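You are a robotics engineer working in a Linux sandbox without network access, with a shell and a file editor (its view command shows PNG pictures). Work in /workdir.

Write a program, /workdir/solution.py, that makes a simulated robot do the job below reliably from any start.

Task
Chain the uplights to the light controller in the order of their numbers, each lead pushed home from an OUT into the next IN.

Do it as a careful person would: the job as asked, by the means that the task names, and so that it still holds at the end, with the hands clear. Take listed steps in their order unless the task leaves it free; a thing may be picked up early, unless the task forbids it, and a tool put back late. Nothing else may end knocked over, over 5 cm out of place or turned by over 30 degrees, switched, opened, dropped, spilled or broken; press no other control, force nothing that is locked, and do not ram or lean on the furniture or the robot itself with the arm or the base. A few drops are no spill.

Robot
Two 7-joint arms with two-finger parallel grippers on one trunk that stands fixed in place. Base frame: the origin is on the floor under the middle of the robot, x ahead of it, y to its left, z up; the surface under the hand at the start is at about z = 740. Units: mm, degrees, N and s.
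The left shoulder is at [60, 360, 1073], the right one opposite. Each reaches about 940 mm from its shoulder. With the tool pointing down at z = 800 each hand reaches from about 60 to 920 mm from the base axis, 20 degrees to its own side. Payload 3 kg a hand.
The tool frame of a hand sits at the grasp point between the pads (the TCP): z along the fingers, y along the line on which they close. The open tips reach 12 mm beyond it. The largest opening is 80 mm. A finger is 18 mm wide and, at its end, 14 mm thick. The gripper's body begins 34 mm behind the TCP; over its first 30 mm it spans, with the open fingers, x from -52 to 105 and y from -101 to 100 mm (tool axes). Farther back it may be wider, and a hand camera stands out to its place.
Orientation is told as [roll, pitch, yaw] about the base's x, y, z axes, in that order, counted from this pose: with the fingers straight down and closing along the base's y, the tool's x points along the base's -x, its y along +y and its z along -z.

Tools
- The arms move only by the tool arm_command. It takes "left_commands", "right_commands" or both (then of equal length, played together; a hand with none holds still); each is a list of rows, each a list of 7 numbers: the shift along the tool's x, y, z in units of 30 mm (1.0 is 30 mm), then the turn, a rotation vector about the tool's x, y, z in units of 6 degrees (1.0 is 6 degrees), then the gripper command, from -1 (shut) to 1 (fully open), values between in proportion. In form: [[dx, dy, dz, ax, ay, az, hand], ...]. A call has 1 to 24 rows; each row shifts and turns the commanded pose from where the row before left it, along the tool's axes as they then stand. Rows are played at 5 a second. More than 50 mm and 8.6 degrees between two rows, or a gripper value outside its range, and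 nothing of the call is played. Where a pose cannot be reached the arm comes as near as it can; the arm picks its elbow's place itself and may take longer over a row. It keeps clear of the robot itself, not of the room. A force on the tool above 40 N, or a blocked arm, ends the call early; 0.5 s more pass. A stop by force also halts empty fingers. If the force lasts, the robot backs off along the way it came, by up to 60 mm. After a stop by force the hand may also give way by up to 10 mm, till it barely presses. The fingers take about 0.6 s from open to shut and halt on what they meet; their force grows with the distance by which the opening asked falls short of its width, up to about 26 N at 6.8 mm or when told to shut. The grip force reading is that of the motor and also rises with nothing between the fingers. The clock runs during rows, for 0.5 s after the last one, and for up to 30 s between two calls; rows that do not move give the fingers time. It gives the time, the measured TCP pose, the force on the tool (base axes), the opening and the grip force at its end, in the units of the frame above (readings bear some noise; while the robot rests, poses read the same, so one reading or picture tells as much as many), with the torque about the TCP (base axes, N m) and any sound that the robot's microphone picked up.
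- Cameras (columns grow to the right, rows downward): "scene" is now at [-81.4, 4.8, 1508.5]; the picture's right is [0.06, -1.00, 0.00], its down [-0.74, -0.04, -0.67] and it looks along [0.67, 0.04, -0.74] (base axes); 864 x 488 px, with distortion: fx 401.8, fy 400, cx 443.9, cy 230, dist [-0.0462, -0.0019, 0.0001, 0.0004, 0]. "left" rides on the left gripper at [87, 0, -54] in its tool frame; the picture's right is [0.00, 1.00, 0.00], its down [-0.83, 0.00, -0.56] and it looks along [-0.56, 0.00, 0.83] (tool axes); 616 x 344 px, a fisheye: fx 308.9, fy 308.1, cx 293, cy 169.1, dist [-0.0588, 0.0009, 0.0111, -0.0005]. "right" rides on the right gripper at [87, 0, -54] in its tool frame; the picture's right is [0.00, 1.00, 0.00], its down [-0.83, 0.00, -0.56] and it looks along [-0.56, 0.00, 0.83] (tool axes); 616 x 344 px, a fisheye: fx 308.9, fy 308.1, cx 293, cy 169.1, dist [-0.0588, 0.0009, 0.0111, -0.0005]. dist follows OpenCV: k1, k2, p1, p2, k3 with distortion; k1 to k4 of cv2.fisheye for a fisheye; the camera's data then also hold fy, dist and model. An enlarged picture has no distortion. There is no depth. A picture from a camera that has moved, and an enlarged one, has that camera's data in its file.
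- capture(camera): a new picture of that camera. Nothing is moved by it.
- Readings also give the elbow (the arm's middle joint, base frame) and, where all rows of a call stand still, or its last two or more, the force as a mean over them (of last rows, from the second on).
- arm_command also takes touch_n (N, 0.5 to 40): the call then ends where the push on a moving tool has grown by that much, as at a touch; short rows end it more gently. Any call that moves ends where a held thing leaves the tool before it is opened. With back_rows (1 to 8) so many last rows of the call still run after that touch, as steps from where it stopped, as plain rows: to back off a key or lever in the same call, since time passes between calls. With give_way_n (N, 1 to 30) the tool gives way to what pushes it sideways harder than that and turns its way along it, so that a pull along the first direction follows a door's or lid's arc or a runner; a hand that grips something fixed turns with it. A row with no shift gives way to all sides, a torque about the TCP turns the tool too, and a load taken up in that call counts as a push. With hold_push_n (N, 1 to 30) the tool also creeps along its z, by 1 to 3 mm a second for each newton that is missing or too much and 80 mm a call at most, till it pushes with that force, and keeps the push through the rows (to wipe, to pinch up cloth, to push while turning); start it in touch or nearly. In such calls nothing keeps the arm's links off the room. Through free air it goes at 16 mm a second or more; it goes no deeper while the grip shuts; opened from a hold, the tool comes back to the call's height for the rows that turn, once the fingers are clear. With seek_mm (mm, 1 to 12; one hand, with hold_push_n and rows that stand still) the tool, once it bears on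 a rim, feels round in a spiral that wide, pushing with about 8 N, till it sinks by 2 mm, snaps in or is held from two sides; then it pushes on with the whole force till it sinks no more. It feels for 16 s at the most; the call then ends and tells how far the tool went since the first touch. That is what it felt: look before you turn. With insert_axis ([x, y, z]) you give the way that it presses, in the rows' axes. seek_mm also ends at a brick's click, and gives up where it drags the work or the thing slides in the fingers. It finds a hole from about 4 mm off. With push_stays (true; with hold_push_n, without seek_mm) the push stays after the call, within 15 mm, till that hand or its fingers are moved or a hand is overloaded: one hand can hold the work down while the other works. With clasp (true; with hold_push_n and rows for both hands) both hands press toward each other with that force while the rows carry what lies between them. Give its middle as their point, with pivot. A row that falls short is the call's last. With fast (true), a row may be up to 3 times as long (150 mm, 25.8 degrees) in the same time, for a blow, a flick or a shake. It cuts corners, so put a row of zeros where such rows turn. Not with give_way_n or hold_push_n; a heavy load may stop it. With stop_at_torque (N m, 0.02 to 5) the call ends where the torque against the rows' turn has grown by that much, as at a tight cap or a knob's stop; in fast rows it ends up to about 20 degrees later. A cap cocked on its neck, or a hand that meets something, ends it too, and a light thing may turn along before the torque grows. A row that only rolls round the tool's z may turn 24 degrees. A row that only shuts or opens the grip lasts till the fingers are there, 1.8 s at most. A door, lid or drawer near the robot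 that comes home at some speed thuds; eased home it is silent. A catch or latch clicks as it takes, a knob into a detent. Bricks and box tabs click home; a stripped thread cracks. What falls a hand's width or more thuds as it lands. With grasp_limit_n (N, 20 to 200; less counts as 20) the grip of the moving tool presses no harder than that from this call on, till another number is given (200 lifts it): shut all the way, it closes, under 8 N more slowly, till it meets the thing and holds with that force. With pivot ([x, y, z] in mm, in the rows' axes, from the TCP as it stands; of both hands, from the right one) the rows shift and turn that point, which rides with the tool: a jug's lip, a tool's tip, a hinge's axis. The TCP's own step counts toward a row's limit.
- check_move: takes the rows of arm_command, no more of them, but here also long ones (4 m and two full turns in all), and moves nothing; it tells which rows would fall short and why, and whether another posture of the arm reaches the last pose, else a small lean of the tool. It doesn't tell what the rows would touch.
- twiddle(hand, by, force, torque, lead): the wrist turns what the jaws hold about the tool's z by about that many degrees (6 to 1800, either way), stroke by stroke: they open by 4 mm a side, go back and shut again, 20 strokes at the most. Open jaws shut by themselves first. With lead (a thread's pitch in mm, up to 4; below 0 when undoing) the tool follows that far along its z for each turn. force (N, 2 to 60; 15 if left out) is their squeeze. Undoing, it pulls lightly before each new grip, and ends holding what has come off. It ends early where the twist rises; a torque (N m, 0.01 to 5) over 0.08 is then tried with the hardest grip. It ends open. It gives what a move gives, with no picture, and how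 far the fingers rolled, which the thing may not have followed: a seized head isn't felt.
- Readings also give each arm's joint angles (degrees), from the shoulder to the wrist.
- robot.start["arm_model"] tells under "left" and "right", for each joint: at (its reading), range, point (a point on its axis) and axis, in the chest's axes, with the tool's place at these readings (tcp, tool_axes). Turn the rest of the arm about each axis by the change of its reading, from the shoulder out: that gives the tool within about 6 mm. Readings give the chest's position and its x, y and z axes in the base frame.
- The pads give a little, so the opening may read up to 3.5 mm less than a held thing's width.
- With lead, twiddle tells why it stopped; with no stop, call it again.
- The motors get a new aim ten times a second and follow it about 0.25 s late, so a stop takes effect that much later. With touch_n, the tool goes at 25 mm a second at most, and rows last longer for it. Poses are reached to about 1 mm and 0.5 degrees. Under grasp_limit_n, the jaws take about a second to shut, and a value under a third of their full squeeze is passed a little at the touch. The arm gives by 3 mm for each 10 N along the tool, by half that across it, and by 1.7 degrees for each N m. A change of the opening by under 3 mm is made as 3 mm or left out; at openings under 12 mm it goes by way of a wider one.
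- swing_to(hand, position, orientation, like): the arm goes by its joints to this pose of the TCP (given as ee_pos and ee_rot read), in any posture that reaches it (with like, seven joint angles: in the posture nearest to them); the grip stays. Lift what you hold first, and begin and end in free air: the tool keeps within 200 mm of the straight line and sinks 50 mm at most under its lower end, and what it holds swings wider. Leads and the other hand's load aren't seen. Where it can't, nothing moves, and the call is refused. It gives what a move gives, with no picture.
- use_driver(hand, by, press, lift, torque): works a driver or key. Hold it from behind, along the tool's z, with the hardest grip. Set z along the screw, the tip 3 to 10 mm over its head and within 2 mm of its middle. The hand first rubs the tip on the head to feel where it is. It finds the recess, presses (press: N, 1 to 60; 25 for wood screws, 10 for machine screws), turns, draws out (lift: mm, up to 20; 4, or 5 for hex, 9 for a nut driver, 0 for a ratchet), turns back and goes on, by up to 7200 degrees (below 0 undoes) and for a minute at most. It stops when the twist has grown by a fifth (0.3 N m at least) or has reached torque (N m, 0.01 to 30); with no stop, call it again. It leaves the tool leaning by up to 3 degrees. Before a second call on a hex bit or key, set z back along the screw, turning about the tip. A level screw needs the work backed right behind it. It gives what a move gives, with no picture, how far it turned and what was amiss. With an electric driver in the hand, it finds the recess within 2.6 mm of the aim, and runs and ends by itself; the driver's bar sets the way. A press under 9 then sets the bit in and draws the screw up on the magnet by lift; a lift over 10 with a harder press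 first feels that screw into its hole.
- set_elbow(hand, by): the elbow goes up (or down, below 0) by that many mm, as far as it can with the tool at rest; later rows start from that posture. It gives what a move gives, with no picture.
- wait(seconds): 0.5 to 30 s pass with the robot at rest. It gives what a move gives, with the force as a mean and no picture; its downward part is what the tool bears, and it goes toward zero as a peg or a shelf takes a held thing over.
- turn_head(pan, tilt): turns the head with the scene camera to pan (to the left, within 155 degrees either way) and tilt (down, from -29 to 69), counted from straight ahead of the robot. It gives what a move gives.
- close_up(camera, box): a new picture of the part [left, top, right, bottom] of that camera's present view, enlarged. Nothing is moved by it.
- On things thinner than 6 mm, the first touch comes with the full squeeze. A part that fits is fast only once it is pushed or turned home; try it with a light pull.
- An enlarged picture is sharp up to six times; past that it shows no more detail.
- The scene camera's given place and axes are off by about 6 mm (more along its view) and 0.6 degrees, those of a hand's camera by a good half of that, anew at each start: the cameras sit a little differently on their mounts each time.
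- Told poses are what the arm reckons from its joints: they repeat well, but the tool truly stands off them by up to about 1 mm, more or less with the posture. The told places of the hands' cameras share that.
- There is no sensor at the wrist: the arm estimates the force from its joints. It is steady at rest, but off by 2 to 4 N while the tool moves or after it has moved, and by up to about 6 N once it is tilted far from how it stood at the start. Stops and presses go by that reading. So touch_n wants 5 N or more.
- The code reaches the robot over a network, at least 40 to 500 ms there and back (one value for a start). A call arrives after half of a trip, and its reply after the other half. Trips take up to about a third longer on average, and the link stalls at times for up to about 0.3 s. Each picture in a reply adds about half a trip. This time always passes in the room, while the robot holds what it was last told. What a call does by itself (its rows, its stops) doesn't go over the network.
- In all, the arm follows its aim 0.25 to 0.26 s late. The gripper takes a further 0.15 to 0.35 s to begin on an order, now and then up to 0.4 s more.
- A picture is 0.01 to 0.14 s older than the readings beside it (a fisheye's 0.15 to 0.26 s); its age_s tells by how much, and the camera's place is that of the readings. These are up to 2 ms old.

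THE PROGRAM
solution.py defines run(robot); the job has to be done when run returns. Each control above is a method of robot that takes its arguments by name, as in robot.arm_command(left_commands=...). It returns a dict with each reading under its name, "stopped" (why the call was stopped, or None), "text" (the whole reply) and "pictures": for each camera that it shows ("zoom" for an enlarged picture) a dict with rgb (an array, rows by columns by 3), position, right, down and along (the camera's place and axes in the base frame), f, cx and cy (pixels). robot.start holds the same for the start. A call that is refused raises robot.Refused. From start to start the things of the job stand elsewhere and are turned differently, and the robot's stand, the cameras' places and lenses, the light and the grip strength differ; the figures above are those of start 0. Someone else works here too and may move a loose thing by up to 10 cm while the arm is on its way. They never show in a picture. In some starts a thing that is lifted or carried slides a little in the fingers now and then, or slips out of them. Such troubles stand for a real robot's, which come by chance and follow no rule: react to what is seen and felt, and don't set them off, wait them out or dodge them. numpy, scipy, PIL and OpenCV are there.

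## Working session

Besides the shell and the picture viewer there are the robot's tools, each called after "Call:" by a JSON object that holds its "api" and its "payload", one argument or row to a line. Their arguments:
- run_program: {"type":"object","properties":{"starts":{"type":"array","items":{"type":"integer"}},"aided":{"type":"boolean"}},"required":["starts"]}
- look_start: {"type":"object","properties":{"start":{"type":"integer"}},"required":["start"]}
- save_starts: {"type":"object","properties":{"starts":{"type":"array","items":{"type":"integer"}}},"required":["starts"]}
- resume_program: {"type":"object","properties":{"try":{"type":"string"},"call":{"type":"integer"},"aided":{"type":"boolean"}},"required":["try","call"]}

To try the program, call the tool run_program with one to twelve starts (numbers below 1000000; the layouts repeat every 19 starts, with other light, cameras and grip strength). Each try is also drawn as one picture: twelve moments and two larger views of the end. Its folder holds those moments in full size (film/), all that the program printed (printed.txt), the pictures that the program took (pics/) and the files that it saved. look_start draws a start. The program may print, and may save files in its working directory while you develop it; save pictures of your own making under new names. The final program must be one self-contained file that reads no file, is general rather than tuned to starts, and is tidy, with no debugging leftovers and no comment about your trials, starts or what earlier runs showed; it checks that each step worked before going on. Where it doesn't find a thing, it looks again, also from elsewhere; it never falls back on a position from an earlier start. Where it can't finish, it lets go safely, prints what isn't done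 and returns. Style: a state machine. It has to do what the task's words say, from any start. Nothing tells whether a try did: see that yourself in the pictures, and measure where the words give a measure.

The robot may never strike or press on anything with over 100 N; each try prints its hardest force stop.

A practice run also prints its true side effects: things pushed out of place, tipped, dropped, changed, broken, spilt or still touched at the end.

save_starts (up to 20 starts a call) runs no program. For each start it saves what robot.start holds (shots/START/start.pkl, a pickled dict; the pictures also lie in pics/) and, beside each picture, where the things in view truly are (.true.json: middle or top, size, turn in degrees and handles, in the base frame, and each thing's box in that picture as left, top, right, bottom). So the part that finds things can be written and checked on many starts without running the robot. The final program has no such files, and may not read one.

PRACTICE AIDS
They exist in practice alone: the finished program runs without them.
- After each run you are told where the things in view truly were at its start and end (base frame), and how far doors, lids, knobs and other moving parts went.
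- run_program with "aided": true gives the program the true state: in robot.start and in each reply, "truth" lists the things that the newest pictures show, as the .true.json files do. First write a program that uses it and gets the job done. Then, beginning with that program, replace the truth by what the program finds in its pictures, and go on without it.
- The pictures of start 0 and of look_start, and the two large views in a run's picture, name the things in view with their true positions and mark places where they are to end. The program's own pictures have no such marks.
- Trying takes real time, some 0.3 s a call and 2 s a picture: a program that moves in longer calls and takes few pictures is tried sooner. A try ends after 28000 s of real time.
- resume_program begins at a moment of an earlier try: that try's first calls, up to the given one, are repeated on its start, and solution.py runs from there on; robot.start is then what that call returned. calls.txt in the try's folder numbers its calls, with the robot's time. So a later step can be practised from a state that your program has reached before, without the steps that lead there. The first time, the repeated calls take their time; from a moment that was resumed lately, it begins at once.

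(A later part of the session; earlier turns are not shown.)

```bash
cd /workdir && cat src/p6_job.py
```

```text
# ---------------------------------------------------------------- the job

HEAD_DIRECTIONS = [(0.0, 45.0), (14.0, 51.0), (-14.0, 51.0), (0.0, 38.0)]
MOST_SETBACKS, MOST_SHIFTS = 14, 14


class Job:
    """A state machine: each state is a method that returns the next one."""

    def __init__(self, robot):
        self.line = Line(robot)
        self.head = Head(self.line)
        self.arms = [Arm(self.line, name) for name in HANDS]
        self.bench, self.area, self.head_turns = None, None, 0
        self.calibrated, self.snapped = False, set()
        self.setbacks, self.shifts = 0, 0
        self.arm = self.socket = self.plug = self.grasp = self.hold = self.anchors = None

    def run(self):
        state = self.survey
        while state:
            try:
                state = state()
            except (Setback, self.line.robot.Refused) as trouble:
                print("Setback in %s: %s" % (state.__name__, trouble))
                self.setbacks += 1
                state = self.recover if state != self.recover else self.survey
                if self.setbacks > MOST_SETBACKS + 2:
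                    state = self.report

    def is_home(self, socket):
        return socket in self.bench.plugged and self.bench.gap(socket) < (7.0 if socket in self.snapped else 1.5)

    def survey(self):
        """Takes the arms out of the way and sees how things stand."""
        for arm in self.arms:
            arm.park()
        if self.setbacks > MOST_SETBACKS:
            return self.report
        area, self.area = self.area, None
        self.head_turns += 1
        self.bench = Bench(self.head, HEAD_DIRECTIONS[(self.head_turns - 1) % len(HEAD_DIRECTIONS)], area)
        self.head_turns -= 1
        self.area = self.bench.area
        return self.plan if self.calibrated else self.calibrate

    def calibrate(self):
        """Each hand looks at an uplight from several sides, which tells how all cameras sit."""
        seen, measured = [], []
        for arm in self.arms:
            device = max(self.bench.devices[1:], key=lambda device: SIDE[arm.name] * device.origin[1])
            views = []
            for yaw, rise in ((-30.0, 55.0), (30.0, 55.0), (30.0, 32.0), (-30.0, 32.0)):
                target = device.world([30.0, 0.0, 110.0])
                sight = turn(UP, device.yaw / 2 + yaw) @ turn([0, 1, 0], rise)[:, 0]
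                arm.travel(looking(target - 270.0 * sight, device.yaw / 2 + yaw, 90.0 - rise - CAMERA_LEAN))
                views.append(arm.look(corners(target, 75.0 if views else 110.0)))
                if len(views) == 1:
                    found = find_devices(views[0], "uplight", *[(at - 110.0, at + 110.0) for at in device.middle[:2]], 1)
                    if not found:
                        raise Setback("the %s hand doesn't see %s" % (arm.name, device))
                    seen.append(device)
                    device = locate_device(views[0], found[0], 6.0, True)[0]
            mount, device, share = calibrate_hand(views, device)
            if share < 0.6:
                raise Setback("the %s camera's pictures don't agree" % arm.name)
            arm.mount = mount
            measured.append(device)
            arm.park()
        mount, share = calibrate_head(self.bench.close, seen, measured)
        if share < 0.4:
            raise Setback("the scene camera doesn't agree with the hands")
        self.head.mount, self.calibrated = mount, True
        return self.survey

    def lead_for(self, link):
        """The colour of the lead that makes a link: the one that is begun, else the handiest."""
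        bench = self.bench
        begun = [bench.plugged[socket].colour for socket in link if socket in bench.plugged]
        if begun:
            return begun[0]
        links = [other for other in CHAIN if not any(socket in bench.plugged for socket in other)]
        colours = [colour for colour in HUES if len(bench.loose[colour]) == 2]
        if len(colours) < len(links):
            self.head_turns += 1
            raise Setback("not all plugs are in view")

        def cost(order):
            return sum((sum(plug.front[1] for plug in bench.loose[colour]) - sum(bench.seat(socket).front[1] for socket in other)) ** 2
                       for colour, other in zip(order, links))

        return min(itertools.permutations(colours, len(links)), key=cost)[links.index(link)]

    def ease(self, arm, plug, socket=None):
        """How much reach the arm has to spare in taking a plug and pushing it into a socket."""
        hold = proper_hold(plug.colour)
        return min(arm.spare_reach(hold.pose(place.front, place.yaw))
                   for place in [plug] + ([self.bench.seat(socket)] if socket else []))

    def plan(self):
        """Chooses the next socket, the plug for it and the arm."""
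        bench = self.bench
        open_ends = [(link, socket) for link in CHAIN for socket in link if not self.is_home(socket)]
        if not open_ends:
            return self.report
        link, self.socket = open_ends[0]
        partner = link[1 - link.index(self.socket)]
        if self.socket in bench.plugged:
            self.plug = bench.plugged[self.socket]
            self.arm = max(self.arms, key=lambda arm: self.ease(arm, self.plug))
            return self.take_again
        side = np.sign(bench.seat(self.socket).front[1] - bench.seat(partner).front[1])
        plugs = sorted(bench.loose[self.lead_for(link)], key=lambda plug: -side * plug.front[1])
        if not plugs:
            self.head_turns += 1
            raise Setback("the plug isn't in view")
        self.plug, self.goal, self.must_shift = plugs[0], self.socket, False
        self.anchors = [plug.tail for plug in plugs[1:] or [bench.plugged[partner]]]
        if len(plugs) == 2 and length(plugs[1].tail - bench.seat(self.socket).tail) > TETHER + 40.0:
            self.plug, self.goal, self.must_shift = plugs[1], partner, True
            self.anchors = [plugs[0].tail, bench.seat(self.socket).tail]
        self.arm = max(self.arms, key=lambda arm: self.ease(arm, self.plug, self.goal))
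        if self.ease(self.arm, self.plug, self.goal) < SPARE_REACH:
            self.arm, self.must_shift = max(self.arms, key=lambda arm: self.ease(arm, self.plug)), True
        return self.inspect

    def inspect(self):
        """Looks at the plug from above and chooses how to take it."""
        arm, bench, middle = self.arm, self.bench, self.plug.middle
        yaw = float(np.clip(self.plug.yaw, -60.0, 60.0))
        poses = [at_height((middle - back * heading(yaw), hand_axes(yaw, tilt)), ABOVE_ALL)
                 for back, tilt in ((10.0, -12.0), (50.0, 0.0), (90.0, 12.0))]
        arm.travel(next((pose for pose in poses if arm.reaches(pose)), poses[-1]))
        view = arm.look(corners(self.plug.tail, [105.0, 105.0, 0.0]))
        ranges = [(at - 150.0, at + 150.0) for at in middle[:2]]
        found = [plug for plug in find_plugs(view, self.plug.colour, *ranges, bench.devices) if plug.score > 0.5]
        if not found or min(length(plug.middle - middle) for plug in found) > 30.0:
            raise Setback("the %s plug isn't where it was" % self.plug.colour)
        rough = min(found, key=lambda plug: length(plug.middle - middle))
        self.plug, share = fit_plug(view, rough, (3.0, 3.0, 0.1, 0.1, 5.0), (3.0, 1.5))
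        points = coloured_points(view, *ranges, bench.devices, 1.5)
        cord = cord_from(self.plug, points[self.plug.colour])
        clutter = others_among(points, self.plug, cord)
        self.grasp = best_grasp(proper_grasps(self.plug), arm, bench.obstacles, clutter)
        if self.grasp is None:
            self.grasp, self.must_shift = best_grasp(shifting_grasps(self.plug, cord), arm, bench.obstacles, clutter), True
        if self.grasp is None:
            raise Setback("the %s plug can't be taken" % self.plug.colour)
        return self.take

    def holds(self):
        return -3.0 < self.arm.opening - self.grasp.thickness < 1.2

    def take(self):
        """Takes the plug and lifts it."""
        arm, grasp, obstacles = self.arm, self.grasp, self.bench.obstacles
        near, top = way_up(grasp.pose, ABOVE_ALL, grasp.opening, obstacles)
        arm.asked = grasp.opening
        arm.move(top, near)
        arm.settle(drawn_back(grasp.pose, 18.0))
        if arm.feel_to(grasp.pose, 3.0) > 3.0:
            raise Setback("the fingers met something above the %s plug" % self.plug.colour)
        arm.grip(0.0)
        if not self.holds():
            raise Setback("the fingers missed the %s plug" % self.plug.colour)
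        straightened = turn(UP, wrap(2.0 * (grasp.yaw - self.plug.yaw)) / 2.0 if grasp.thickness > 6.0 else 0.0)
        self.hold = Hold(Plug(self.plug.colour, grasp.point + straightened @ (self.plug.front - grasp.point),
                              straightened @ self.plug.axis), arm.pose)
        arm.move(*way_up(grasp.pose, CARRY_HEIGHT, grasp.thickness, obstacles, self.hold), step=20.0)
        if not self.holds():
            raise Setback("the %s plug slipped out" % self.plug.colour)
        return self.lay_down if self.must_shift else self.aim

    def lay_down(self):
        """Lays the plug where it can be taken well."""
        arm, bench, grasp = self.arm, self.bench, self.grasp
        self.shifts += 1

        def pose_for(spot):
            yaw = grasp.yaw - self.plug.yaw + spot.yaw
            axes = hand_axes(yaw, grasp.tilt)
            return at_height((spot.front - axes @ self.hold.front, axes), grasp.pose[0][2] + 1.0)

        def fits(spot):
            return (arm.reaches(pose_for(spot)) and clearance(pose_for(spot), grasp.opening, bench.obstacles) > 10.0
                    and clearance(proper_grasps(spot)[0].pose, 30.0, bench.obstacles) > 20.0
                    and max(self.ease(other, spot, self.goal) for other in self.arms) > 2 * SPARE_REACH)

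        pose = pose_for(free_spot(bench, self.plug, self.anchors, fits))
        near, top = way_up(pose, CARRY_HEIGHT, grasp.thickness, bench.obstacles, self.hold)
        arm.move(*route(arm.pose, top, grasp.thickness, bench.obstacles, self.hold), near, step=20.0)
        arm.feel_to(pose, 4.0)
        return self.let_go

    def aim(self):
        """Measures the socket and the plug in one picture, in front of the device's plain face."""
        arm, bench, (number, port) = self.arm, self.bench, self.socket
        device = bench.devices[number]
        across, height = (np.sign(PORTS[device.kind][port]) * 45.0, 112.0) if number else (25.0, 72.0)
        poses = [self.hold.pose(device.world([-back, across, height]), device.yaw) for back in (85.0, 105.0, 130.0, 160.0)]
        pose = next((pose for pose in poses if clearance(pose, 15.0, bench.obstacles, self.hold) > 15.0), poses[-1])
        arm.move(*route(arm.pose, pose, 15.0, bench.obstacles, self.hold), step=20.0)
        expected = self.hold.plug(arm.pose)
        view = arm.look(np.concatenate([corners(expected.middle, 20.0), corners(bench.seat(self.socket).front, 25.0),
                                        device_edges(device, False)[:, 0]]))
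        if not self.holds():
            raise Setback("the %s plug slipped out" % self.plug.colour)
        plug, plug_share = fit_plug(view, expected, (2.0, 2.0, 2.0, 2.0, 0.5), (3.0, 1.5, 0.8), True)
        located, share = locate_device(view, device, 8.0, False)
        if share < 0.5:
            raise Setback("%s isn't where it was" % device)
        bench.devices[number] = located
        if plug_share < 0.5:
            return self.lay_down
        self.hold = Hold(plug, arm.pose)
        return self.enter

    def inserted(self, depth, twist=0.0):
        """The hand's pose that has the pin so deep in the socket."""
        seat = self.bench.seat(self.socket)
        return self.hold.pose(seat.at(depth - PIN), seat.yaw, self.roll + twist)

    def depth(self):
        seat = self.bench.seat(self.socket)
        return PIN + float((self.hold.plug(self.arm.pose).front - seat.front) @ seat.axis)

    def enter(self):
        """Brings the pin into the socket's mouth."""
        arm, bench = self.arm, self.bench
        others = [thing for thing in bench.obstacles if thing is not bench.devices[self.socket[0]]]
        self.roll, self.twist = roll_and_twist(self.hold, bench.seat(self.socket), others)
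        back = min(self.depth(), -45.0)
        paths = [[arm.pose, shifted(self.inserted(back - more), rise * UP), self.inserted(-15.0)]
                 for more in (0.0, 30.0, 60.0) for rise in (25.0, 10.0)]
        arm.move(*clearest(paths, 15.0, bench.obstacles, self.hold)[1:], step=15.0)
        arm.settle(self.inserted(-5.0))
        self.line.sounds.clear()
        self.unloaded = arm.read("ft_force")
        arm.feel_to(self.inserted(8.0), 1.5, 8.0)
        if self.depth() < 4.0:
            arm.move(*paths[0][:0:-1], step=15.0)
            raise Setback("the pin missed the socket")
        return self.push

    def push(self):
        """Feeds the plug in, twisting it to and fro so that the device needn't take a hard push."""
        arm, axis = self.arm, self.bench.seat(self.socket).axis
        sent, allowed = self.depth(), 8.0
        for _ in range(60):
            before = self.depth()
            force = float((self.unloaded - arm.read("ft_force")) @ axis)
            feed = float(np.clip(0.25 * (allowed - force) + 0.8, 0.0, 2.2))
            twists = self.twist * np.array([0.0, 0.5, 1.0, 0.5, 0.0, -0.5, -1.0, -0.5, 0.0])
            stopped = arm.trace([self.inserted(sent + feed * i / 8, twist) for i, twist in enumerate(twists)])
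            sent += feed
            if self.line.heard("snap"):
                self.snapped.add(self.socket)
                break
            if stopped or self.depth() > PIN + 4.0 or allowed > 24.0:
                break
            allowed += 1.0 if self.depth() - before < 0.5 else 0.0
        return self.let_go

    def take_again(self):
        raise Setback("not written")

    def let_go(self):
        """Opens the fingers and takes the hand up and away."""
        arm = self.arm
        arm.grip(arm.opening + 9.0)
        arm.move(*way_up(arm.pose, ABOVE_ALL, arm.opening, self.bench.obstacles), step=20.0)
        self.hold = None
        return self.survey

    def recover(self):
        if self.arm is None or self.arm.pose[0][2] > ABOVE_ALL - 10.0:
            return self.survey
        return self.let_go()

    def report(self):
        for link in CHAIN:
            for number, port in link:
                if self.bench is None or not self.is_home((number, port)):
                    print("Not done: no plug is home in the %s of %s." % (port, "uplight %d" % number if number else "the controller"))


def run(robot):
    Job(robot).run()
```

```bash
cd /workdir && cat src/p1_vision.py
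```

```text
"""Chain the uplights to the light controller with the three leads.

Units are mm, degrees and N. The frame of a device has its origin on the table under the middle of
its front face, x into the device and z up. A plug is told by the front of its barrel and by the
direction of its pin.
"""
import itertools

import cv2
import numpy as np
from scipy.ndimage import gaussian_filter1d, map_coordinates, minimum_filter1d
from scipy.optimize import least_squares
from scipy.spatial.distance import cdist
from scipy.spatial.transform import Rotation

TABLE = 740.0
UP = np.array([0.0, 0.0, 1.0])
HANDS = ("left", "right")
SIDE = {"left": 1.0, "right": -1.0}

# The things of the job.
SOCKET_HEIGHT = 50.0
SIZE = {"uplight": (125.0, 125.0, 159.0), "controller": (140.0, 170.0, 90.0)}
PORTS = {"uplight": {"IN": 31.0, "OUT": -31.0}, "controller": {"OUT": -44.8}}
LABEL_HEIGHT, LABEL_RADIUS = 120.7, 22.6
PIN, BARREL, BOOT, CORD = 30.0, 32.0, 12.0, 430.0
BARREL_RADIUS, BOOT_RADIUS, CORD_RADIUS, ROUNDING = 7.3, 4.5, 2.5, 0.6
HUES = {"red": 0.0, "yellow": 48.0, "blue": 222.0}


# ---------------------------------------------------------------- geometry

def turn(axis, degrees):
    return Rotation.from_rotvec(np.radians(degrees) * np.asarray(axis, float)).as_matrix()


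def heading(yaw):
    return np.array([np.cos(np.radians(yaw)), np.sin(np.radians(yaw)), 0.0])


def yaw_of(vector):
    return float(np.degrees(np.arctan2(vector[1], vector[0])))


def wrap(degrees):
    return (degrees + 180.0) % 360.0 - 180.0


def unit(vector):
    return vector / np.linalg.norm(vector, axis=-1, keepdims=True)


def length(vector):
    return float(np.linalg.norm(vector))


# ---------------------------------------------------------------- pictures

def tint_of(rgb):
    """The colour cast of a picture's prevailing light grey."""
    pixels = rgb.reshape(-1, 3)[::7]
    high, low = pixels.max(axis=1), pixels.min(axis=1)
    grey = pixels[(high - low < 0.3 * high) & (high >= np.median(high))]
    return np.float32(np.median(grey / grey.mean(axis=1, keepdims=True), axis=0) if len(grey) > 50 else np.ones(3))


class View:
    """A picture with its camera. frame holds the axes of what carried the camera."""

    def __init__(self, picture, frame, mount):
        self.picture, self.frame = picture, frame
        self.rgb = picture["rgb"].astype(np.float32)
        self.bright = cv2.GaussianBlur(self.rgb.mean(axis=2), (0, 0), 0.8)
        self.tint = tint_of(self.rgb)
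        self.focal = np.array([picture["f"], picture.get("fy", picture["f"])])
        self.centre = np.array([picture["cx"], picture["cy"]])
        self.remount(mount)

    def remount(self, mount, shift=0.0):
        """Corrects the told camera by a shift and a turn in its carrier's axes."""
        axes = np.array([self.picture[key] for key in ("right", "down", "along")], float)
        self.eye = np.array(self.picture["position"], float) + self.frame @ mount[:3] + shift
        self.axes = axes @ turn(self.frame @ mount[3:], 1.0).T
        return self

    def project(self, points):
        local = (np.asarray(points, float) - self.eye) @ self.axes.T
        across = np.hypot(local[..., 0], local[..., 1]) + 1e-9
        model, k = self.picture.get("model"), self.picture.get("dist")
        if model == "fisheye":
            t = np.arctan2(across, local[..., 2])
            radius = t * np.polyval([k[3], k[2], k[1], k[0], 1.0], t * t)
        else:
            radius = across / np.maximum(local[..., 2], 1e-3)
            if model == "radial":
                radius = radius * np.polyval([k[1], k[0], 1.0], np.minimum(radius, 1.6) ** 2)
        return local[..., :2] * (radius / across)[..., None] * self.focal + self.centre

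    def shows(self, points, border=0.0):
        pixels, (height, width) = self.project(points), self.bright.shape
        return np.all((pixels >= border) & (pixels <= [width - 1 - border, height - 1 - border]), -1)

    def flat(self, points):
        """The colours at a grid of points, smoothed to the grid's pitch."""
        pixels = np.clip(self.project(points), -1e4, 1e4).astype(np.float32)
        row, column = pixels.shape[0] // 2, pixels.shape[1] // 2
        pitch = min(length(pixels[row, column + 1] - pixels[row, column]), 6.0)
        rgb = cv2.GaussianBlur(self.rgb, (0, 0), 0.4 * pitch) if pitch > 1.3 else self.rgb
        return cv2.remap(rgb, pixels[..., 0], pixels[..., 1], cv2.INTER_LINEAR,
                         borderMode=cv2.BORDER_REPLICATE)


def level_grid(x_range, y_range, z, pitch):
    x, y = np.meshgrid(np.arange(*x_range, pitch), np.arange(*y_range, pitch), indexing="ij")
    return np.stack([x, y, np.full_like(x, z, dtype=float)], axis=-1)


def match(image, template):
    """Normalised correlation, indexed by the template's middle; flat regions score nothing."""
    template = (template - template.mean(axis=(0, 1))).astype(np.float32)
    rows, columns = template.shape[:2]
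    product = cv2.filter2D(image, -1, template) if template.ndim == 2 else sum(
        cv2.filter2D(image[..., i], -1, template[..., i]) for i in range(3))
    spread = cv2.blur(image * image, (columns, rows)) - cv2.blur(image, (columns, rows)) ** 2
    spread = np.maximum(spread.reshape(*product.shape, -1).sum(axis=-1), 0.0) + 30.0
    return product / (np.sqrt(spread * rows * columns) * length(template))


def likeness(a, b):
    a, b = a - a.mean(), b - b.mean()
    return float((a * b).sum() / (length(a) * length(b) + 1e-6))


# ---------------------------------------------------------------- devices

class Device:
    def __init__(self, kind, origin, yaw, score=0.0):
        self.kind, self.origin, self.yaw, self.score = kind, np.array(origin, float), yaw, score
        self.number = 0

    def __str__(self):
        return "uplight %d" % self.number if self.kind == "uplight" else "the controller"

    @property
    def inward(self):
        return heading(self.yaw)

    @property
    def middle(self):
        depth, _, height = SIZE[self.kind]
        return self.world([depth / 2, 0.0, height / 2])

    def world(self, points):
        return np.asarray(points, float) @ turn(UP, self.yaw).T + self.origin

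    def socket(self, port):
        return self.world([0.0, PORTS[self.kind][port], SOCKET_HEIGHT])

    def moved(self, change):
        other = Device(self.kind, self.origin + change[:3], self.yaw + change[3], self.score)
        other.number = self.number
        return other

    def distance(self, points):
        """Distance of points from the case, below 0 inside it."""
        beyond = np.abs((points - self.middle) @ turn(UP, self.yaw)) - np.array(SIZE[self.kind]) / 2
        return np.linalg.norm(np.maximum(beyond, 0.0), axis=-1) + np.minimum(beyond.max(axis=-1), 0.0)

    def face(self, view, y_range, z_range, pitch):
        """The front face's brightness as one sees it from the front."""
        y, z = np.meshgrid(np.arange(*y_range, -pitch), np.arange(*z_range, -pitch))
        return view.flat(self.world(np.stack([0 * y, y, z], axis=-1))).max(axis=2), y, z


LEDS = [np.array([62.5, 0.0, 159.0]) + 30.9 * heading(angle) for angle in range(30, 360, 60)]
BUTTONS = [(np.array([56.0, 29.7 * (2 - i), 90.0]), (11.3, 11.9), colour) for i, colour in enumerate(
    [(170, 45, 40), (45, 130, 65), (40, 75, 165), (210, 210, 205), (205, 150, 30)])]
DISPLAY = (np.array([107.5, 32.3, 90.0]), (18.1, 40.8), (35, 33, 35))


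def top_template(kind, yaw, pitch):
    """What the top of a device looks like from above, round its middle."""
    reach = pitch * round((54.0 if kind == "uplight" else 62.0) / pitch)
    span = (-reach, reach + pitch / 2)
    local = level_grid(span, span, 0.0, pitch) @ turn(UP, yaw) + [SIZE[kind][0] / 2, 0.0, 0.0]
    if kind == "uplight":
        image = np.where(np.hypot(local[..., 0] - 62.5, local[..., 1]) < 53.0, 135.0, 45.0)
        for led in LEDS:
            image[np.linalg.norm((local - led)[..., :2], axis=-1) < 12.4] = 195.0
    else:
        image = np.full(local.shape, (128.0, 132.0, 143.0))
        for middle, half, colour in BUTTONS + [DISPLAY]:
            image[np.all(np.abs(local - middle)[..., :2] < half, axis=-1)] = colour
    return cv2.GaussianBlur(image.astype(np.float32), (0, 0), 0.8)


def face_template(kind, y, z):
    """The brightness of the rings, the label and the socket on a front face."""
    image = np.zeros(y.shape, np.float32)
    for offset in PORTS[kind].values():
        radius = np.hypot(y - offset, z - SOCKET_HEIGHT)
        image += (np.abs(radius - 11.0) < 1.3) if kind == "uplight" else (radius > 12.0)
    if kind == "uplight":
        radius = np.hypot(y, z - LABEL_HEIGHT)
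        image += np.where(radius < 13.0, 0.5, radius < LABEL_RADIUS)
    return cv2.GaussianBlur(image, (0, 0), 1.0)


def face_score(view, device):
    span = ((56.0, -57.0), (148.0, 30.0)) if device.kind == "uplight" else ((-20.0, -70.0), (66.0, 28.0))
    image, y, z = device.face(view, *span, 2.0)
    return likeness(image, face_template(device.kind, y, z))


def find_devices(view, kind, x_range=(480.0, 1100.0), y_range=(-680.0, 680.0), count=3):
    """Devices of one kind whose top the view shows, best first."""
    pitch, (depth, _, height) = 2.5, SIZE[kind]
    grid = level_grid(x_range, y_range, TABLE + height, pitch)
    image = view.flat(grid)
    image = image.mean(axis=2) if kind == "uplight" else image
    yaws = np.arange(-30.0, 30.0, 7.5) if kind == "uplight" else np.arange(-50.0, 51.0, 5.0)
    scores = np.stack([match(image, top_template(kind, yaw, pitch)) for yaw in yaws])
    best = np.where(view.shows(grid, 5.0), scores.max(axis=0), -1.0)
    found = []
    for _ in range(count + 2):
        at = np.unravel_index(best.argmax(), best.shape)
        if best[at] < 0.45:
            break
        foot, yaw = grid[at] - height * UP, yaws[scores[:, at[0], at[1]].argmax()]
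        turns = np.arange(-60.0, 61.0, 2.0) if kind == "uplight" else [yaw]
        choices = [Device(kind, foot - depth / 2 * heading(angle), angle) for angle in turns]
        faces = [face_score(view, choice) for choice in choices]
        device = choices[int(np.argmax(faces))]
        device.score = float(best[at]) + max(faces)
        if max(faces) > 0.3:
            found.append(device)
        best[np.linalg.norm(grid - grid[at], axis=-1) < 90.0] = -1.0
    return sorted(found, key=lambda device: -device.score)[:count]


DIGITS = {
    1: [[(-8, 8), (1, 13), (1, -13)], [(-8, -12.5), (9, -12.5)]],
    2: [[(-7.5, 7), (-5, 11.5), (0, 13), (5, 11.5), (7.5, 7), (5, 1.5), (-5, -6.5), (-8, -12.5), (8.5, -12.5)]],
    3: [[(-7.5, 8), (-4, 12), (1, 13), (6, 11), (7, 6), (4, 1.5), (-2, 0.5), (5, -1), (8, -6),
         (6, -11), (0, -13), (-5, -11.5), (-8, -7)]],
}


def digit_scores(view, device):
    """How much the label of an uplight looks like each number."""
    image, _, _ = device.face(view, (22.0, -22.5), (LABEL_HEIGHT + 24.0, LABEL_HEIGHT - 24.5), 1.0)
    scores = {}
    for number, strokes in DIGITS.items():
        drawn = np.full((4 * 35, 4 * 27), 255, np.uint8)
        lines = [np.int32([(54 + 4 * x, 70 - 4 * z) for x, z in stroke]) for stroke in strokes]
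        cv2.polylines(drawn, lines, False, 0, 20)
        template = cv2.GaussianBlur(cv2.resize(drawn, (27, 35), interpolation=cv2.INTER_AREA), (0, 0), 1.0)
        scores[number] = float(cv2.matchTemplate(image, np.float32(template), cv2.TM_CCOEFF_NORMED).max())
    return scores


# ---------------------------------------------------------------- plugs on the table

def colourfulness(rgb, colour):
    """From 0 to 1: how surely each pixel has a lead's colour. The picture is white-balanced."""
    hue, saturation, value = cv2.split(cv2.cvtColor(np.float32(rgb), cv2.COLOR_RGB2HSV))
    chroma = saturation * value / (value + 12.0)
    near = np.clip((26.0 - np.abs(wrap(hue - HUES[colour]))) / 8.0, 0.0, 1.0)
    return near * np.clip((chroma - 0.15) / 0.35, 0.0, 1.0)


class Plug:
    def __init__(self, colour, front, axis, score=0.0):
        self.colour, self.front, self.axis, self.score = colour, np.array(front, float), axis, score

    @property
    def yaw(self):
        return yaw_of(self.axis)

    @property
    def middle(self):
        return self.at(-BARREL / 2)

    @property
    def tail(self):
        return self.at(-BARREL - BOOT)

    @property
    def frame(self):
        across = unit(np.cross(UP, self.axis))
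        return np.stack([self.axis, across, np.cross(self.axis, across)], axis=1)

    def at(self, along):
        return self.front + np.multiply.outer(along, self.axis)

    def moved(self, change):
        """Shifted along, across and up, then pitched and turned about the rear of its barrel."""
        axis = self.frame @ turn([0.0, -change[3], change[4]], 1.0)[:, 0]
        return Plug(self.colour, self.at(-BARREL) + self.frame @ change[:3] + BARREL * axis, axis, self.score)

    def distance(self, points):
        """Distance of points from the barrel and the boot."""
        along = np.clip((points - self.front) @ self.axis, BARREL_RADIUS - BARREL - BOOT, 0.0)
        return np.linalg.norm(points - self.at(along), axis=-1) - BARREL_RADIUS


def barrel_filter(yaw, pitch):
    """Weights that answer to a barrel with bare table beside and before it."""
    span = (-pitch * round(30.0 / pitch), pitch * (round(30.0 / pitch) + 0.5))
    along, across, _ = np.abs(np.moveaxis(level_grid(span, span, 0.0, pitch) @ turn(UP, yaw), -1, 0))
    core = (along < 15.0) & (across < 6.5)
    flank = (along < 15.0) & (across > 10.0) & (across < 16.0)
    ends = (along > 20.0) & (along < 26.0) & (across < 8.0)
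    return np.float32(core / core.sum() - 0.7 * flank / flank.sum() - 0.5 * ends / ends.sum())


def hidden(view, points, devices):
    """Which of the points lie in a device or behind one."""
    mask = np.zeros(points.shape[:-1], bool)
    for device in devices:
        frame, half = turn(UP, device.yaw), np.array(SIZE[device.kind]) / 2
        start, ray = (view.eye - device.middle) @ frame, (points - view.eye) @ frame + 1e-9
        near, far = (-half - start) / ray, (half - start) / ray
        enter, leave = np.minimum(near, far).max(axis=-1), np.maximum(near, far).min(axis=-1)
        mask |= (enter < leave) & (enter < 1.0) & (leave > 0.0)
    return mask


def find_plugs(view, colour, x_range, y_range, devices, pitch=1.5, height=BARREL_RADIUS):
    """Plugs of one colour that lie in this part of the table, best first."""
    grid = level_grid(x_range, y_range, TABLE + height, pitch)
    image = view.flat(grid) / view.tint
    seen = view.shows(grid) & ~hidden(view, grid, devices)
    colours = colourfulness(image, colour) * seen
    yaws = np.arange(0.0, 180.0, 7.5)
    scores = np.stack([cv2.filter2D(colours, -1, barrel_filter(yaw, pitch)) for yaw in yaws])
    best, found = scores.max(axis=0), []
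    for _ in range(4):
        at = np.unravel_index(best.argmax(), best.shape)
        if best[at] < 0.4:
            break
        axis = heading(yaws[scores[:, at[0], at[1]].argmax()])

        def mean(layer, stretch):
            cells = (grid[at] + np.outer(stretch, axis) - grid[0, 0])[:, :2] / pitch
            return float(map_coordinates(layer, cells.T, order=1, mode="nearest").mean())

        shade = image.max(axis=2) / np.median(image.max(axis=2))
        boot, cord = np.arange(20.0, 27.0), np.arange(31.0, 44.0)
        forward = mean(shade, boot) - mean(shade, -boot) + mean(colours, -cord) - mean(colours, cord)
        axis = axis if forward > 0 else -axis
        found.append(Plug(colour, grid[at] + BARREL / 2 * axis, axis, float(best[at])))
        best[np.linalg.norm(grid - grid[at], axis=-1) < 14.0] = -1.0
        best[np.linalg.norm(np.cross(grid - grid[at], axis), axis=-1)
             + 0.2 * np.abs((grid - grid[at]) @ axis) < 11.0] = -1.0
    return found
```

```bash
cd /workdir && cat src/p2_fit.py src/p4_bench.py src/p5_grasp.py
```

```text
# ---------------------------------------------------------------- fitting models to edges
# Edges are an array of (point, tangent, direction of the brighter side).

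def circle_edges(middle, u, v, radius, outward, count=28):
    angles = np.linspace(0.0, 2 * np.pi, count, endpoint=False)
    radial = np.outer(np.cos(angles), u) + np.outer(np.sin(angles), v)
    return np.stack([middle + radius * radial, np.cross(np.cross(u, v), radial), outward * radial], axis=1)


def line_edges(start, end, brighter, count=7):
    points = np.linspace(start, end, count)
    return np.stack(np.broadcast_arrays(points, unit(points[-1] - points[0]), brighter), axis=1)


def rectangle_edges(middle, half):
    x, y = np.eye(3)[:2] * np.array(half)[:, None]
    return np.concatenate([line_edges(middle + a - 0.7 * b, middle + a + 0.7 * b, unit(a))
                           for a, b in ((x, y), (-x, y), (y, x), (-y, x))])


def own_edges(kind):
    """The edges on the front and on the top of a device, in its own frame."""
    x, y, z = np.eye(3)
    sockets = [np.array([0.0, offset, SOCKET_HEIGHT]) for offset in PORTS[kind].values()]
    if kind == "controller":
        return (circle_edges(sockets[0], y, z, 11.9, 1.0, 56),
                np.concatenate([rectangle_edges(middle, half) for middle, half, _ in BUTTONS + [DISPLAY]]))
    rings = [circle_edges(socket, y, z, *ring) for socket in sockets for ring in ((12.1, -1.0), (10.0, 1.0))]
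    return (np.concatenate(rings + [circle_edges(LABEL_HEIGHT * z, y, z, LABEL_RADIUS, -1.0)]),
            np.concatenate([circle_edges(led, x, y, 12.4, -1.0, 20) for led in LEDS]))


OWN_EDGES = {kind: own_edges(kind) for kind in SIZE}


def placed(edges, origin, frame):
    edges = edges @ frame.T
    edges[:, 0] += origin
    return edges


def device_edges(device, with_top):
    front, top = OWN_EDGES[device.kind]
    return placed(np.concatenate([front, top]) if with_top else front, device.origin, turn(UP, device.yaw))


def sample(image, pixels):
    return map_coordinates(image, [pixels[..., 1], pixels[..., 0]], order=1, mode="nearest")


def find_edges(view, image, edges, reach, contrast):
    """Where, within reach of each edge, the image steps up: the pixels, their normals, which are sure."""
    points = edges[:, 0]
    pixels = view.project(points)
    normals = unit((view.project(points + 0.1 * edges[:, 1]) - pixels)[:, ::-1] * [1.0, -1.0] + 1e-12)
    normals *= np.sign(((view.project(points + 0.1 * edges[:, 2]) - pixels) * normals).sum(axis=1))[:, None]
    span = np.maximum(reach * view.focal[0] / np.linalg.norm(points - view.eye, axis=1), 2.5)
    offsets = span[:, None] * np.linspace(-1.0, 1.0, 41)
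    slope = gaussian_filter1d(sample(image, pixels[:, None] + offsets[..., None] * normals[:, None]), 1.5, order=1)
    steepest = slope.argmax(axis=1)
    each, inner = np.arange(len(points)), np.clip(steepest, 1, 39)
    before, peak, after = (slope[each, inner + i] for i in (-1, 0, 1))
    between = np.clip(0.5 * (before - after) / (before - 2 * peak + after - 1e-9), -1.0, 1.0)
    pixels = pixels + (offsets[each, inner] + between * span / 20.0)[:, None] * normals
    step = sample(image, pixels + 2.0 * normals) - sample(image, pixels - 2.0 * normals)
    return pixels, normals, (steepest == inner) & (step > contrast) & view.shows(points, 4.0)


def fit_edges(model, slack, reaches, contrast, tolerance=1.0):
    """The change that lays a model on its pictures, and which edges then agree with them.

    model(change) gives a (view, image, edges) for each picture; slack is how far each entry of the
    change is expected to go; tolerance is in pixels."""
    change = np.zeros(len(slack))
    for reach in reaches:
        pixels, normals, sure = map(np.concatenate, zip(*[find_edges(*part, reach, contrast) for part in model(change)]))

        def misses(trial):
            drawn = np.concatenate([view.project(edges[:, 0]) for view, _, edges in model(trial)])
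            return ((drawn - pixels) * normals).sum(axis=1) / tolerance

        def cost(trial):
            miss = misses(trial)[sure]
            return np.concatenate([np.sign(miss) * np.sqrt(np.log1p(miss * miss)), trial / slack])

        change = least_squares(cost, change, x_scale=slack, max_nfev=12).x
    return change, sure & (np.abs(misses(change)) < 1.5)


def locate_device(view, device, reach, from_above):
    """The device as it lies best on the edges near its supposed place, and the share that agree.

    A view from the front tells little about its turn, which is then kept nearly as it is."""
    shifts = level_grid((-reach, reach + 0.1), (-reach, reach + 0.1), 0.0, 1.0).reshape(-1, 1, 3)
    best = (-np.inf, device)
    for yaw in (0.0, -4.0, 4.0) if from_above else (0.0,):
        edges = device_edges(device.moved([0.0, 0.0, 0.0, yaw]), from_above)[::2]
        bright, dark = (sample(view.bright, view.project(shifts + edges[:, 0] + side * edges[:, 2])) for side in (1, -1))
        scores = np.clip(bright - dark, -10.0, 40.0).mean(axis=1)
        if scores.max() > best[0]:
            best = (scores.max(), device.moved([*shifts[scores.argmax(), 0], yaw]))
    rough, slack = best[1], np.array([3.0, 3.0, 0.2, 3.0] if from_above else [3.0, 3.0, 1.0, 0.15])
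    change, agree = fit_edges(lambda change: [(view, view.bright, device_edges(rough.moved(change), from_above))],
                              slack, (2.5, 1.5, 1.0), 12.0)
    return rough.moved(change), float(agree.mean())


def calibrate_hand(views, device):
    """A hand camera's error on its mount, the pose of the device that it saw, and the share that agree."""
    def model(change):
        edges = device_edges(device.moved(change[6:10]), True)
        return [(view.remount(change[:6], shift), view.bright, edges)
                for view, shift in zip(views, change[10:].reshape(-1, 3))]

    slack = np.array([3.0] * 3 + [0.35] * 3 + [5.0, 5.0, 0.3, 3.0] + [0.4] * 3 * len(views))
    change, agree = fit_edges(model, slack, (5.0, 3.0, 1.5, 1.0), 12.0)
    return change[:6], device.moved(change[6:10]), float(agree.mean())


def calibrate_head(view, seen, measured):
    """The scene camera's error, from devices as its view had them and as the hands measured them."""
    slack = np.array([6.0, 6.0, 12.0, 0.6, 0.6, 0.6])
    pixels = view.project(np.concatenate([device_edges(device, True)[::8, 0] for device in seen]))
    edges = np.concatenate([device_edges(device, True) for device in measured])
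    points = np.concatenate([device_edges(device, True)[::8, 0] for device in measured])
    rough = least_squares(lambda mount: np.append(view.remount(mount).project(points) - pixels, mount / slack),
                          np.zeros(6), x_scale=slack).x
    change, agree = fit_edges(lambda change: [(view.remount(rough + change), view.bright, edges)],
                              slack / 2, (3.0, 1.5), 12.0, 0.6)
    return rough + change, float(agree.mean())


def barrel_edges(plug, eye):
    """The outline of a plug's barrel and of the foot of its boot, seen from eye, in the plug's frame."""
    x, y, z = np.eye(3)
    eye = (eye - plug.front) @ plug.frame
    middle, parts = -BARREL / 2 * x, []
    for cap in (x, -x):
        rim = circle_edges(middle + (BARREL / 2 - ROUNDING) * cap, y, z, BARREL_RADIUS - ROUNDING, 1.0, 48)
        sight = unit(eye - rim[:, 0])
        on_side, on_cap = (sight * rim[:, 2]).sum(axis=1, keepdims=True), sight @ cap[:, None]
        outward = unit(np.abs(on_cap) * rim[:, 2] + np.abs(on_side) * cap)
        rim[:, 0], rim[:, 2] = rim[:, 0] + ROUNDING * outward, -outward
        parts.append(rim[(on_side * np.sign(on_cap))[:, 0] < 0.0])
    toward = unit(eye * [0.0, 1.0, 1.0])
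    if abs(unit(eye - middle)[0]) < 0.9:
        parts += [line_edges(BARREL_RADIUS * side - 2.0 * x, BARREL_RADIUS * side - (BARREL - 2.0) * x, -side, 16)
                  for side in (np.cross(toward, x), np.cross(x, toward))]
    else:
        foot = circle_edges(-BARREL * x, y, z, BOOT_RADIUS, 1.0, 36)
        parts.append(foot[foot[:, 2] @ toward > -0.2])
    return np.concatenate(parts)


def fit_plug(view, plug, slack, reaches, between_fingers=False):
    """The plug as it lies best on its barrel's outline, and the share of the outline that agrees.

    slack holds the shifts along, across and up, then pitch and yaw."""
    hue = np.cos(np.radians(HUES[plug.colour] - np.array([0.0, 120.0, 240.0])))
    image = np.maximum(cv2.GaussianBlur(view.rgb, (0, 0), 1.0) / view.tint @ hue, 0.0)
    edges = barrel_edges(plug, view.eye)
    if between_fingers:
        edges = edges[np.abs(edges[:, 0, 1]) < BARREL_RADIUS - 1.2]

    def model(change):
        moved = plug.moved(change)
        return [(view, image, placed(edges, moved.front, moved.frame))]

    change, agree = fit_edges(model, np.array(slack), reaches, 12.0, 1.5)
    return plug.moved(change), float(agree.mean())


# ---------------------------------------------------------------- what is on the table
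# A socket is told by its device's number (0 for the controller) and its port.

CHAIN = [((number, "OUT"), (number + 1, "IN")) for number in range(3)]
SOCKETS = [(number, port) for number in range(4) for port in PORTS["uplight" if number else "controller"]]


def numbered(view, devices):
    """The devices in the order of the chain, by the numbers on their labels."""
    uplights = [device for device in devices if device.kind == "uplight"]
    scores = [digit_scores(view, device) for device in uplights]
    ranked = sorted(((sum(score[number] for score, number in zip(scores, order)), order)
                     for order in itertools.permutations(DIGITS)), reverse=True)
    if ranked[0][0] - ranked[1][0] < 0.1:
        raise Setback("the numbers on the uplights can't be read")
    for device, number in zip(uplights, ranked[0][1]):
        device.number = number
    return sorted(devices, key=lambda device: device.number)


def table_edge(view, devices):
    """A point of the table's front edge and the direction from it into the table."""
    middle = np.mean([device.origin for device in devices], axis=0)
    grid, choices = level_grid((-500.0, -120.0), (-300.0, 300.0), 0.0, 4.0), []
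    for yaw in np.arange(-25.0, 26.0, 1.5):
        profile = np.median(view.flat(grid @ turn(UP, yaw).T + middle).max(axis=2), axis=1)
        rise = profile[2:] - profile[:-2]
        choices.append((rise.max(), yaw, grid[rise.argmax() + 1, 0, 0]))
    _, yaw, offset = max(choices)
    return middle + offset * heading(yaw), heading(yaw)


def plug_in(view, device, port):
    """The plug that sticks in a socket, if there is one."""
    local = level_grid((-90.0, 30.0), (-36.0, 36.1), 0.0, 1.0) + [0.0, PORTS[device.kind][port], SOCKET_HEIGHT]
    image = view.flat(device.world(local)) / view.tint
    rows = slice(90 - 44, 90 - 11)
    choices = []
    for colour in HUES:
        scores = cv2.filter2D(colourfulness(image, colour), -1, barrel_filter(0.0, 1.0))[rows, 32:41].max(axis=1)
        near_best = scores > scores.max() - 0.03
        choices.append((float(scores.max()), colour, float(local[rows, 0, 0][near_best].mean()) + BARREL / 2))
    score, colour, front = max(choices)
    if score < 0.45:
        return None
    return Plug(colour, device.socket(port) + front * device.inward, device.inward, score)


def coloured_points(view, x_range, y_range, devices, pitch):
    """Where on the table each lead's colour shows."""
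    grid = level_grid(x_range, y_range, TABLE + CORD_RADIUS, pitch)
    image, seen = view.flat(grid) / view.tint, view.shows(grid) & ~hidden(view, grid, devices)
    return {colour: grid[seen & (colourfulness(image, colour) > 0.4)] for colour in HUES}


class Bench:
    """The devices, the plugs and the cords as the scene camera shows them."""

    def __init__(self, head, direction, area):
        wide = head.look(direction, area)
        rough = [device for kind, count in (("controller", 1), ("uplight", 3))
                 for device in find_devices(wide, kind, count=count) if device.score > 1.1]
        if len(rough) < 4:
            raise Setback("not all devices are in view")
        self.close = head.look(direction, np.concatenate([corners(device.middle, 90.0) for device in rough]))
        self.devices = numbered(self.close, [locate_device(self.close, device, 8.0, True)[0] for device in rough])
        self.edge, self.inward = table_edge(wide, self.devices)
        found = {(number, port): plug_in(self.close, self.devices[number], port) for number, port in SOCKETS}
        self.plugged = {socket: plug for socket, plug in found.items() if plug}
        origins = np.array([device.origin for device in self.devices])
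        low, high = origins.min(axis=0) - [380.0, 350.0, 0.0], origins.max(axis=0) + [140.0, 350.0, 0.0]
        self.area = np.concatenate([corners((low + high) / 2, (high - low) / 2), origins + [140.0, 0.0, 180.0]])
        ranges = (low[0], high[0]), (low[1], high[1])
        self.cords = coloured_points(wide, *ranges, self.devices, 2.5)
        self.loose = {}
        for colour in HUES:
            count = 2 - sum(plug.colour == colour for plug in self.plugged.values())
            plugs = find_plugs(wide, colour, *ranges, self.devices) if count > 0 else []
            self.loose[colour] = [plug for plug in plugs if plug.score > 0.5 and self.margin(plug.middle) > 0.0][:count]

    @property
    def obstacles(self):
        return self.devices + list(self.plugged.values())

    def margin(self, points):
        """How far points lie from the table's front edge."""
        return (points - self.edge) @ self.inward

    def seat(self, socket):
        """A plug as it would sit in the socket."""
        device = self.devices[socket[0]]
        return Plug(None, device.socket(socket[1]), device.inward)

    def gap(self, socket):
        """By how much the plug in a socket stands out."""
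        seat = self.seat(socket)
        return float((seat.front - self.plugged[socket].front) @ seat.axis)


# ---------------------------------------------------------------- where to take a plug and where to lay it

TETHER = 330.0


class Grasp:
    """A way to take a plug: the hand's pose, its opening, and the thickness between the fingers."""

    def __init__(self, point, yaw, tilt, thickness, cost):
        height = np.interp(abs(tilt), (0.0, TILT), (13.3, GRIP_HEIGHT))
        axes = hand_axes(yaw, tilt)
        ahead = axes[:, 2] * (height - BARREL_RADIUS) / -axes[2, 2]
        self.pose = at_height((point - ahead, axes), TABLE + height)
        self.point, self.yaw, self.tilt, self.thickness, self.cost = point, yaw, tilt, thickness, cost
        self.opening = thickness + 11.0

    def gap(self, points):
        """The distance from where the fingers land to the nearest of these points on the table."""
        along, across, _ = ((points - self.point) @ turn(UP, self.yaw)).T
        behind = 0.16 * self.tilt
        beyond = np.maximum(np.abs(along + behind) - 10.0 - behind, 0.0), np.maximum(np.abs(across) - self.opening / 2 - 14.0, 0.0)
        return float(np.hypot(*beyond).min(initial=99.0))


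def proper_grasps(plug):
    """The grasps with which a plug can be pushed home. Jaws that come askew turn it as they shut."""
    point = plug.at(-GRIP_BACK + (GRIP_HEIGHT - BARREL_RADIUS) * np.tan(np.radians(TILT)))
    grasps = [Grasp(point, plug.yaw + skew, TILT, 2 * BARREL_RADIUS, abs(skew) / 10.0)
              for skew in (0.0, -10.0, 10.0, -20.0, 20.0)]
    for grasp in grasps:
        grasp.opening += 3.0 * grasp.cost
    return grasps


def cord_from(plug, points):
    """The first part of a plug's cord, traced through the points of its colour."""
    path, direction = [plug.tail], plug.axis * [-1.0, -1.0, 0.0]
    for _ in range(16):
        offsets = (points - path[-1]) * [1.0, 1.0, 0.0]
        distance = np.linalg.norm(offsets, axis=1) + 1e-6
        near = (distance > 6.0) & (distance < 16.0) & (offsets @ direction > 0.8 * distance)
        if near.sum() < 4:
            break
        direction = unit(offsets[near].mean(axis=0))
        path.append(path[-1] + 8.0 * direction)


def shifting_grasps(plug, cord):
    """The grasps that will do to lay a plug elsewhere: on its barrel, its pin or its cord."""
    places = [(plug.at(along), plug.yaw, thickness, cost) for along, thickness, cost in (
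        (-22.0, 2 * BARREL_RADIUS, 0.0), (-10.0, 2 * BARREL_RADIUS, 0.5), (16.0, 6.4, 3.0))]
    places += [(cord[i], yaw_of(cord[i - 1] - cord[i + 1]), 2 * CORD_RADIUS, 3.0 + 0.3 * i) for i in range(1, len(cord) - 1)]
    return [Grasp(point, wrap(yaw + flip), tilt, thickness, cost + flip / 360.0)
            for point, yaw, thickness, cost in places for flip in (0.0, 180.0) for tilt in (0.0, TILT)]


def others_among(points, plug, cord):
    """Those of the coloured points that belong neither to this plug nor to the traced part of its cord."""
    own = points[plug.colour]
    apart = (plug.distance(own) > 7.0) & (cdist(own[:, :2], cord[:, :2]).min(axis=1, initial=99.0) > 9.0)
    return np.concatenate([own[apart]] + [part for colour, part in points.items() if colour != plug.colour])


def best_grasp(grasps, arm, obstacles, clutter):
    """The cheapest grasp that the arm reaches and that has room, if there is one."""
    for grasp in sorted(grasps, key=lambda grasp: grasp.cost - 0.3 * min(grasp.gap(clutter), 4.0)):
        if (arm.reaches(grasp.pose) and grasp.gap(clutter) > 0.5
                and clearance(grasp.pose, grasp.opening, obstacles) > 5.0):
            return grasp
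    return None


def free_spot(bench, plug, anchors, fits):
    """A plug as it would lie well: near its place, on bare table, within its cord's reach of the anchors."""
    fronts = level_grid((-300.0, 301.0), (-330.0, 331.0), BARREL_RADIUS - plug.front[2] + TABLE, 15.0).reshape(-1, 3) + plug.front
    axis = unit(np.mean([device.inward for device in bench.devices], axis=0))
    clutter = others_among(bench.cords, plug, plug.at(np.array([-52.0, -60.0, -68.0])))
    costs = np.linalg.norm(fronts - plug.front, axis=1) / 100.0
    gaps = np.min([cdist(fronts + along * axis, clutter).min(axis=1, initial=99.0) for along in (15.0, -25.0, -50.0)], axis=0)
    costs += np.maximum(45.0 - gaps, 0.0) / 6.0 + np.maximum(120.0 - bench.margin(fronts), 0.0) / 10.0
    costs += np.maximum(70.0 - np.min([thing.distance(fronts) for thing in bench.obstacles], axis=0), 0.0) / 10.0
    for anchor in anchors:
        costs += np.maximum(np.linalg.norm(fronts - (BARREL + BOOT) * axis - anchor, axis=1) - TETHER + 20.0, 0.0) / 5.0
    for index in np.argsort(costs)[:150]:
        spot = Plug(plug.colour, fronts[index], axis)
        if fits(spot):
            return spot
    raise Setback("there is no room for the %s plug" % plug.colour)
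```

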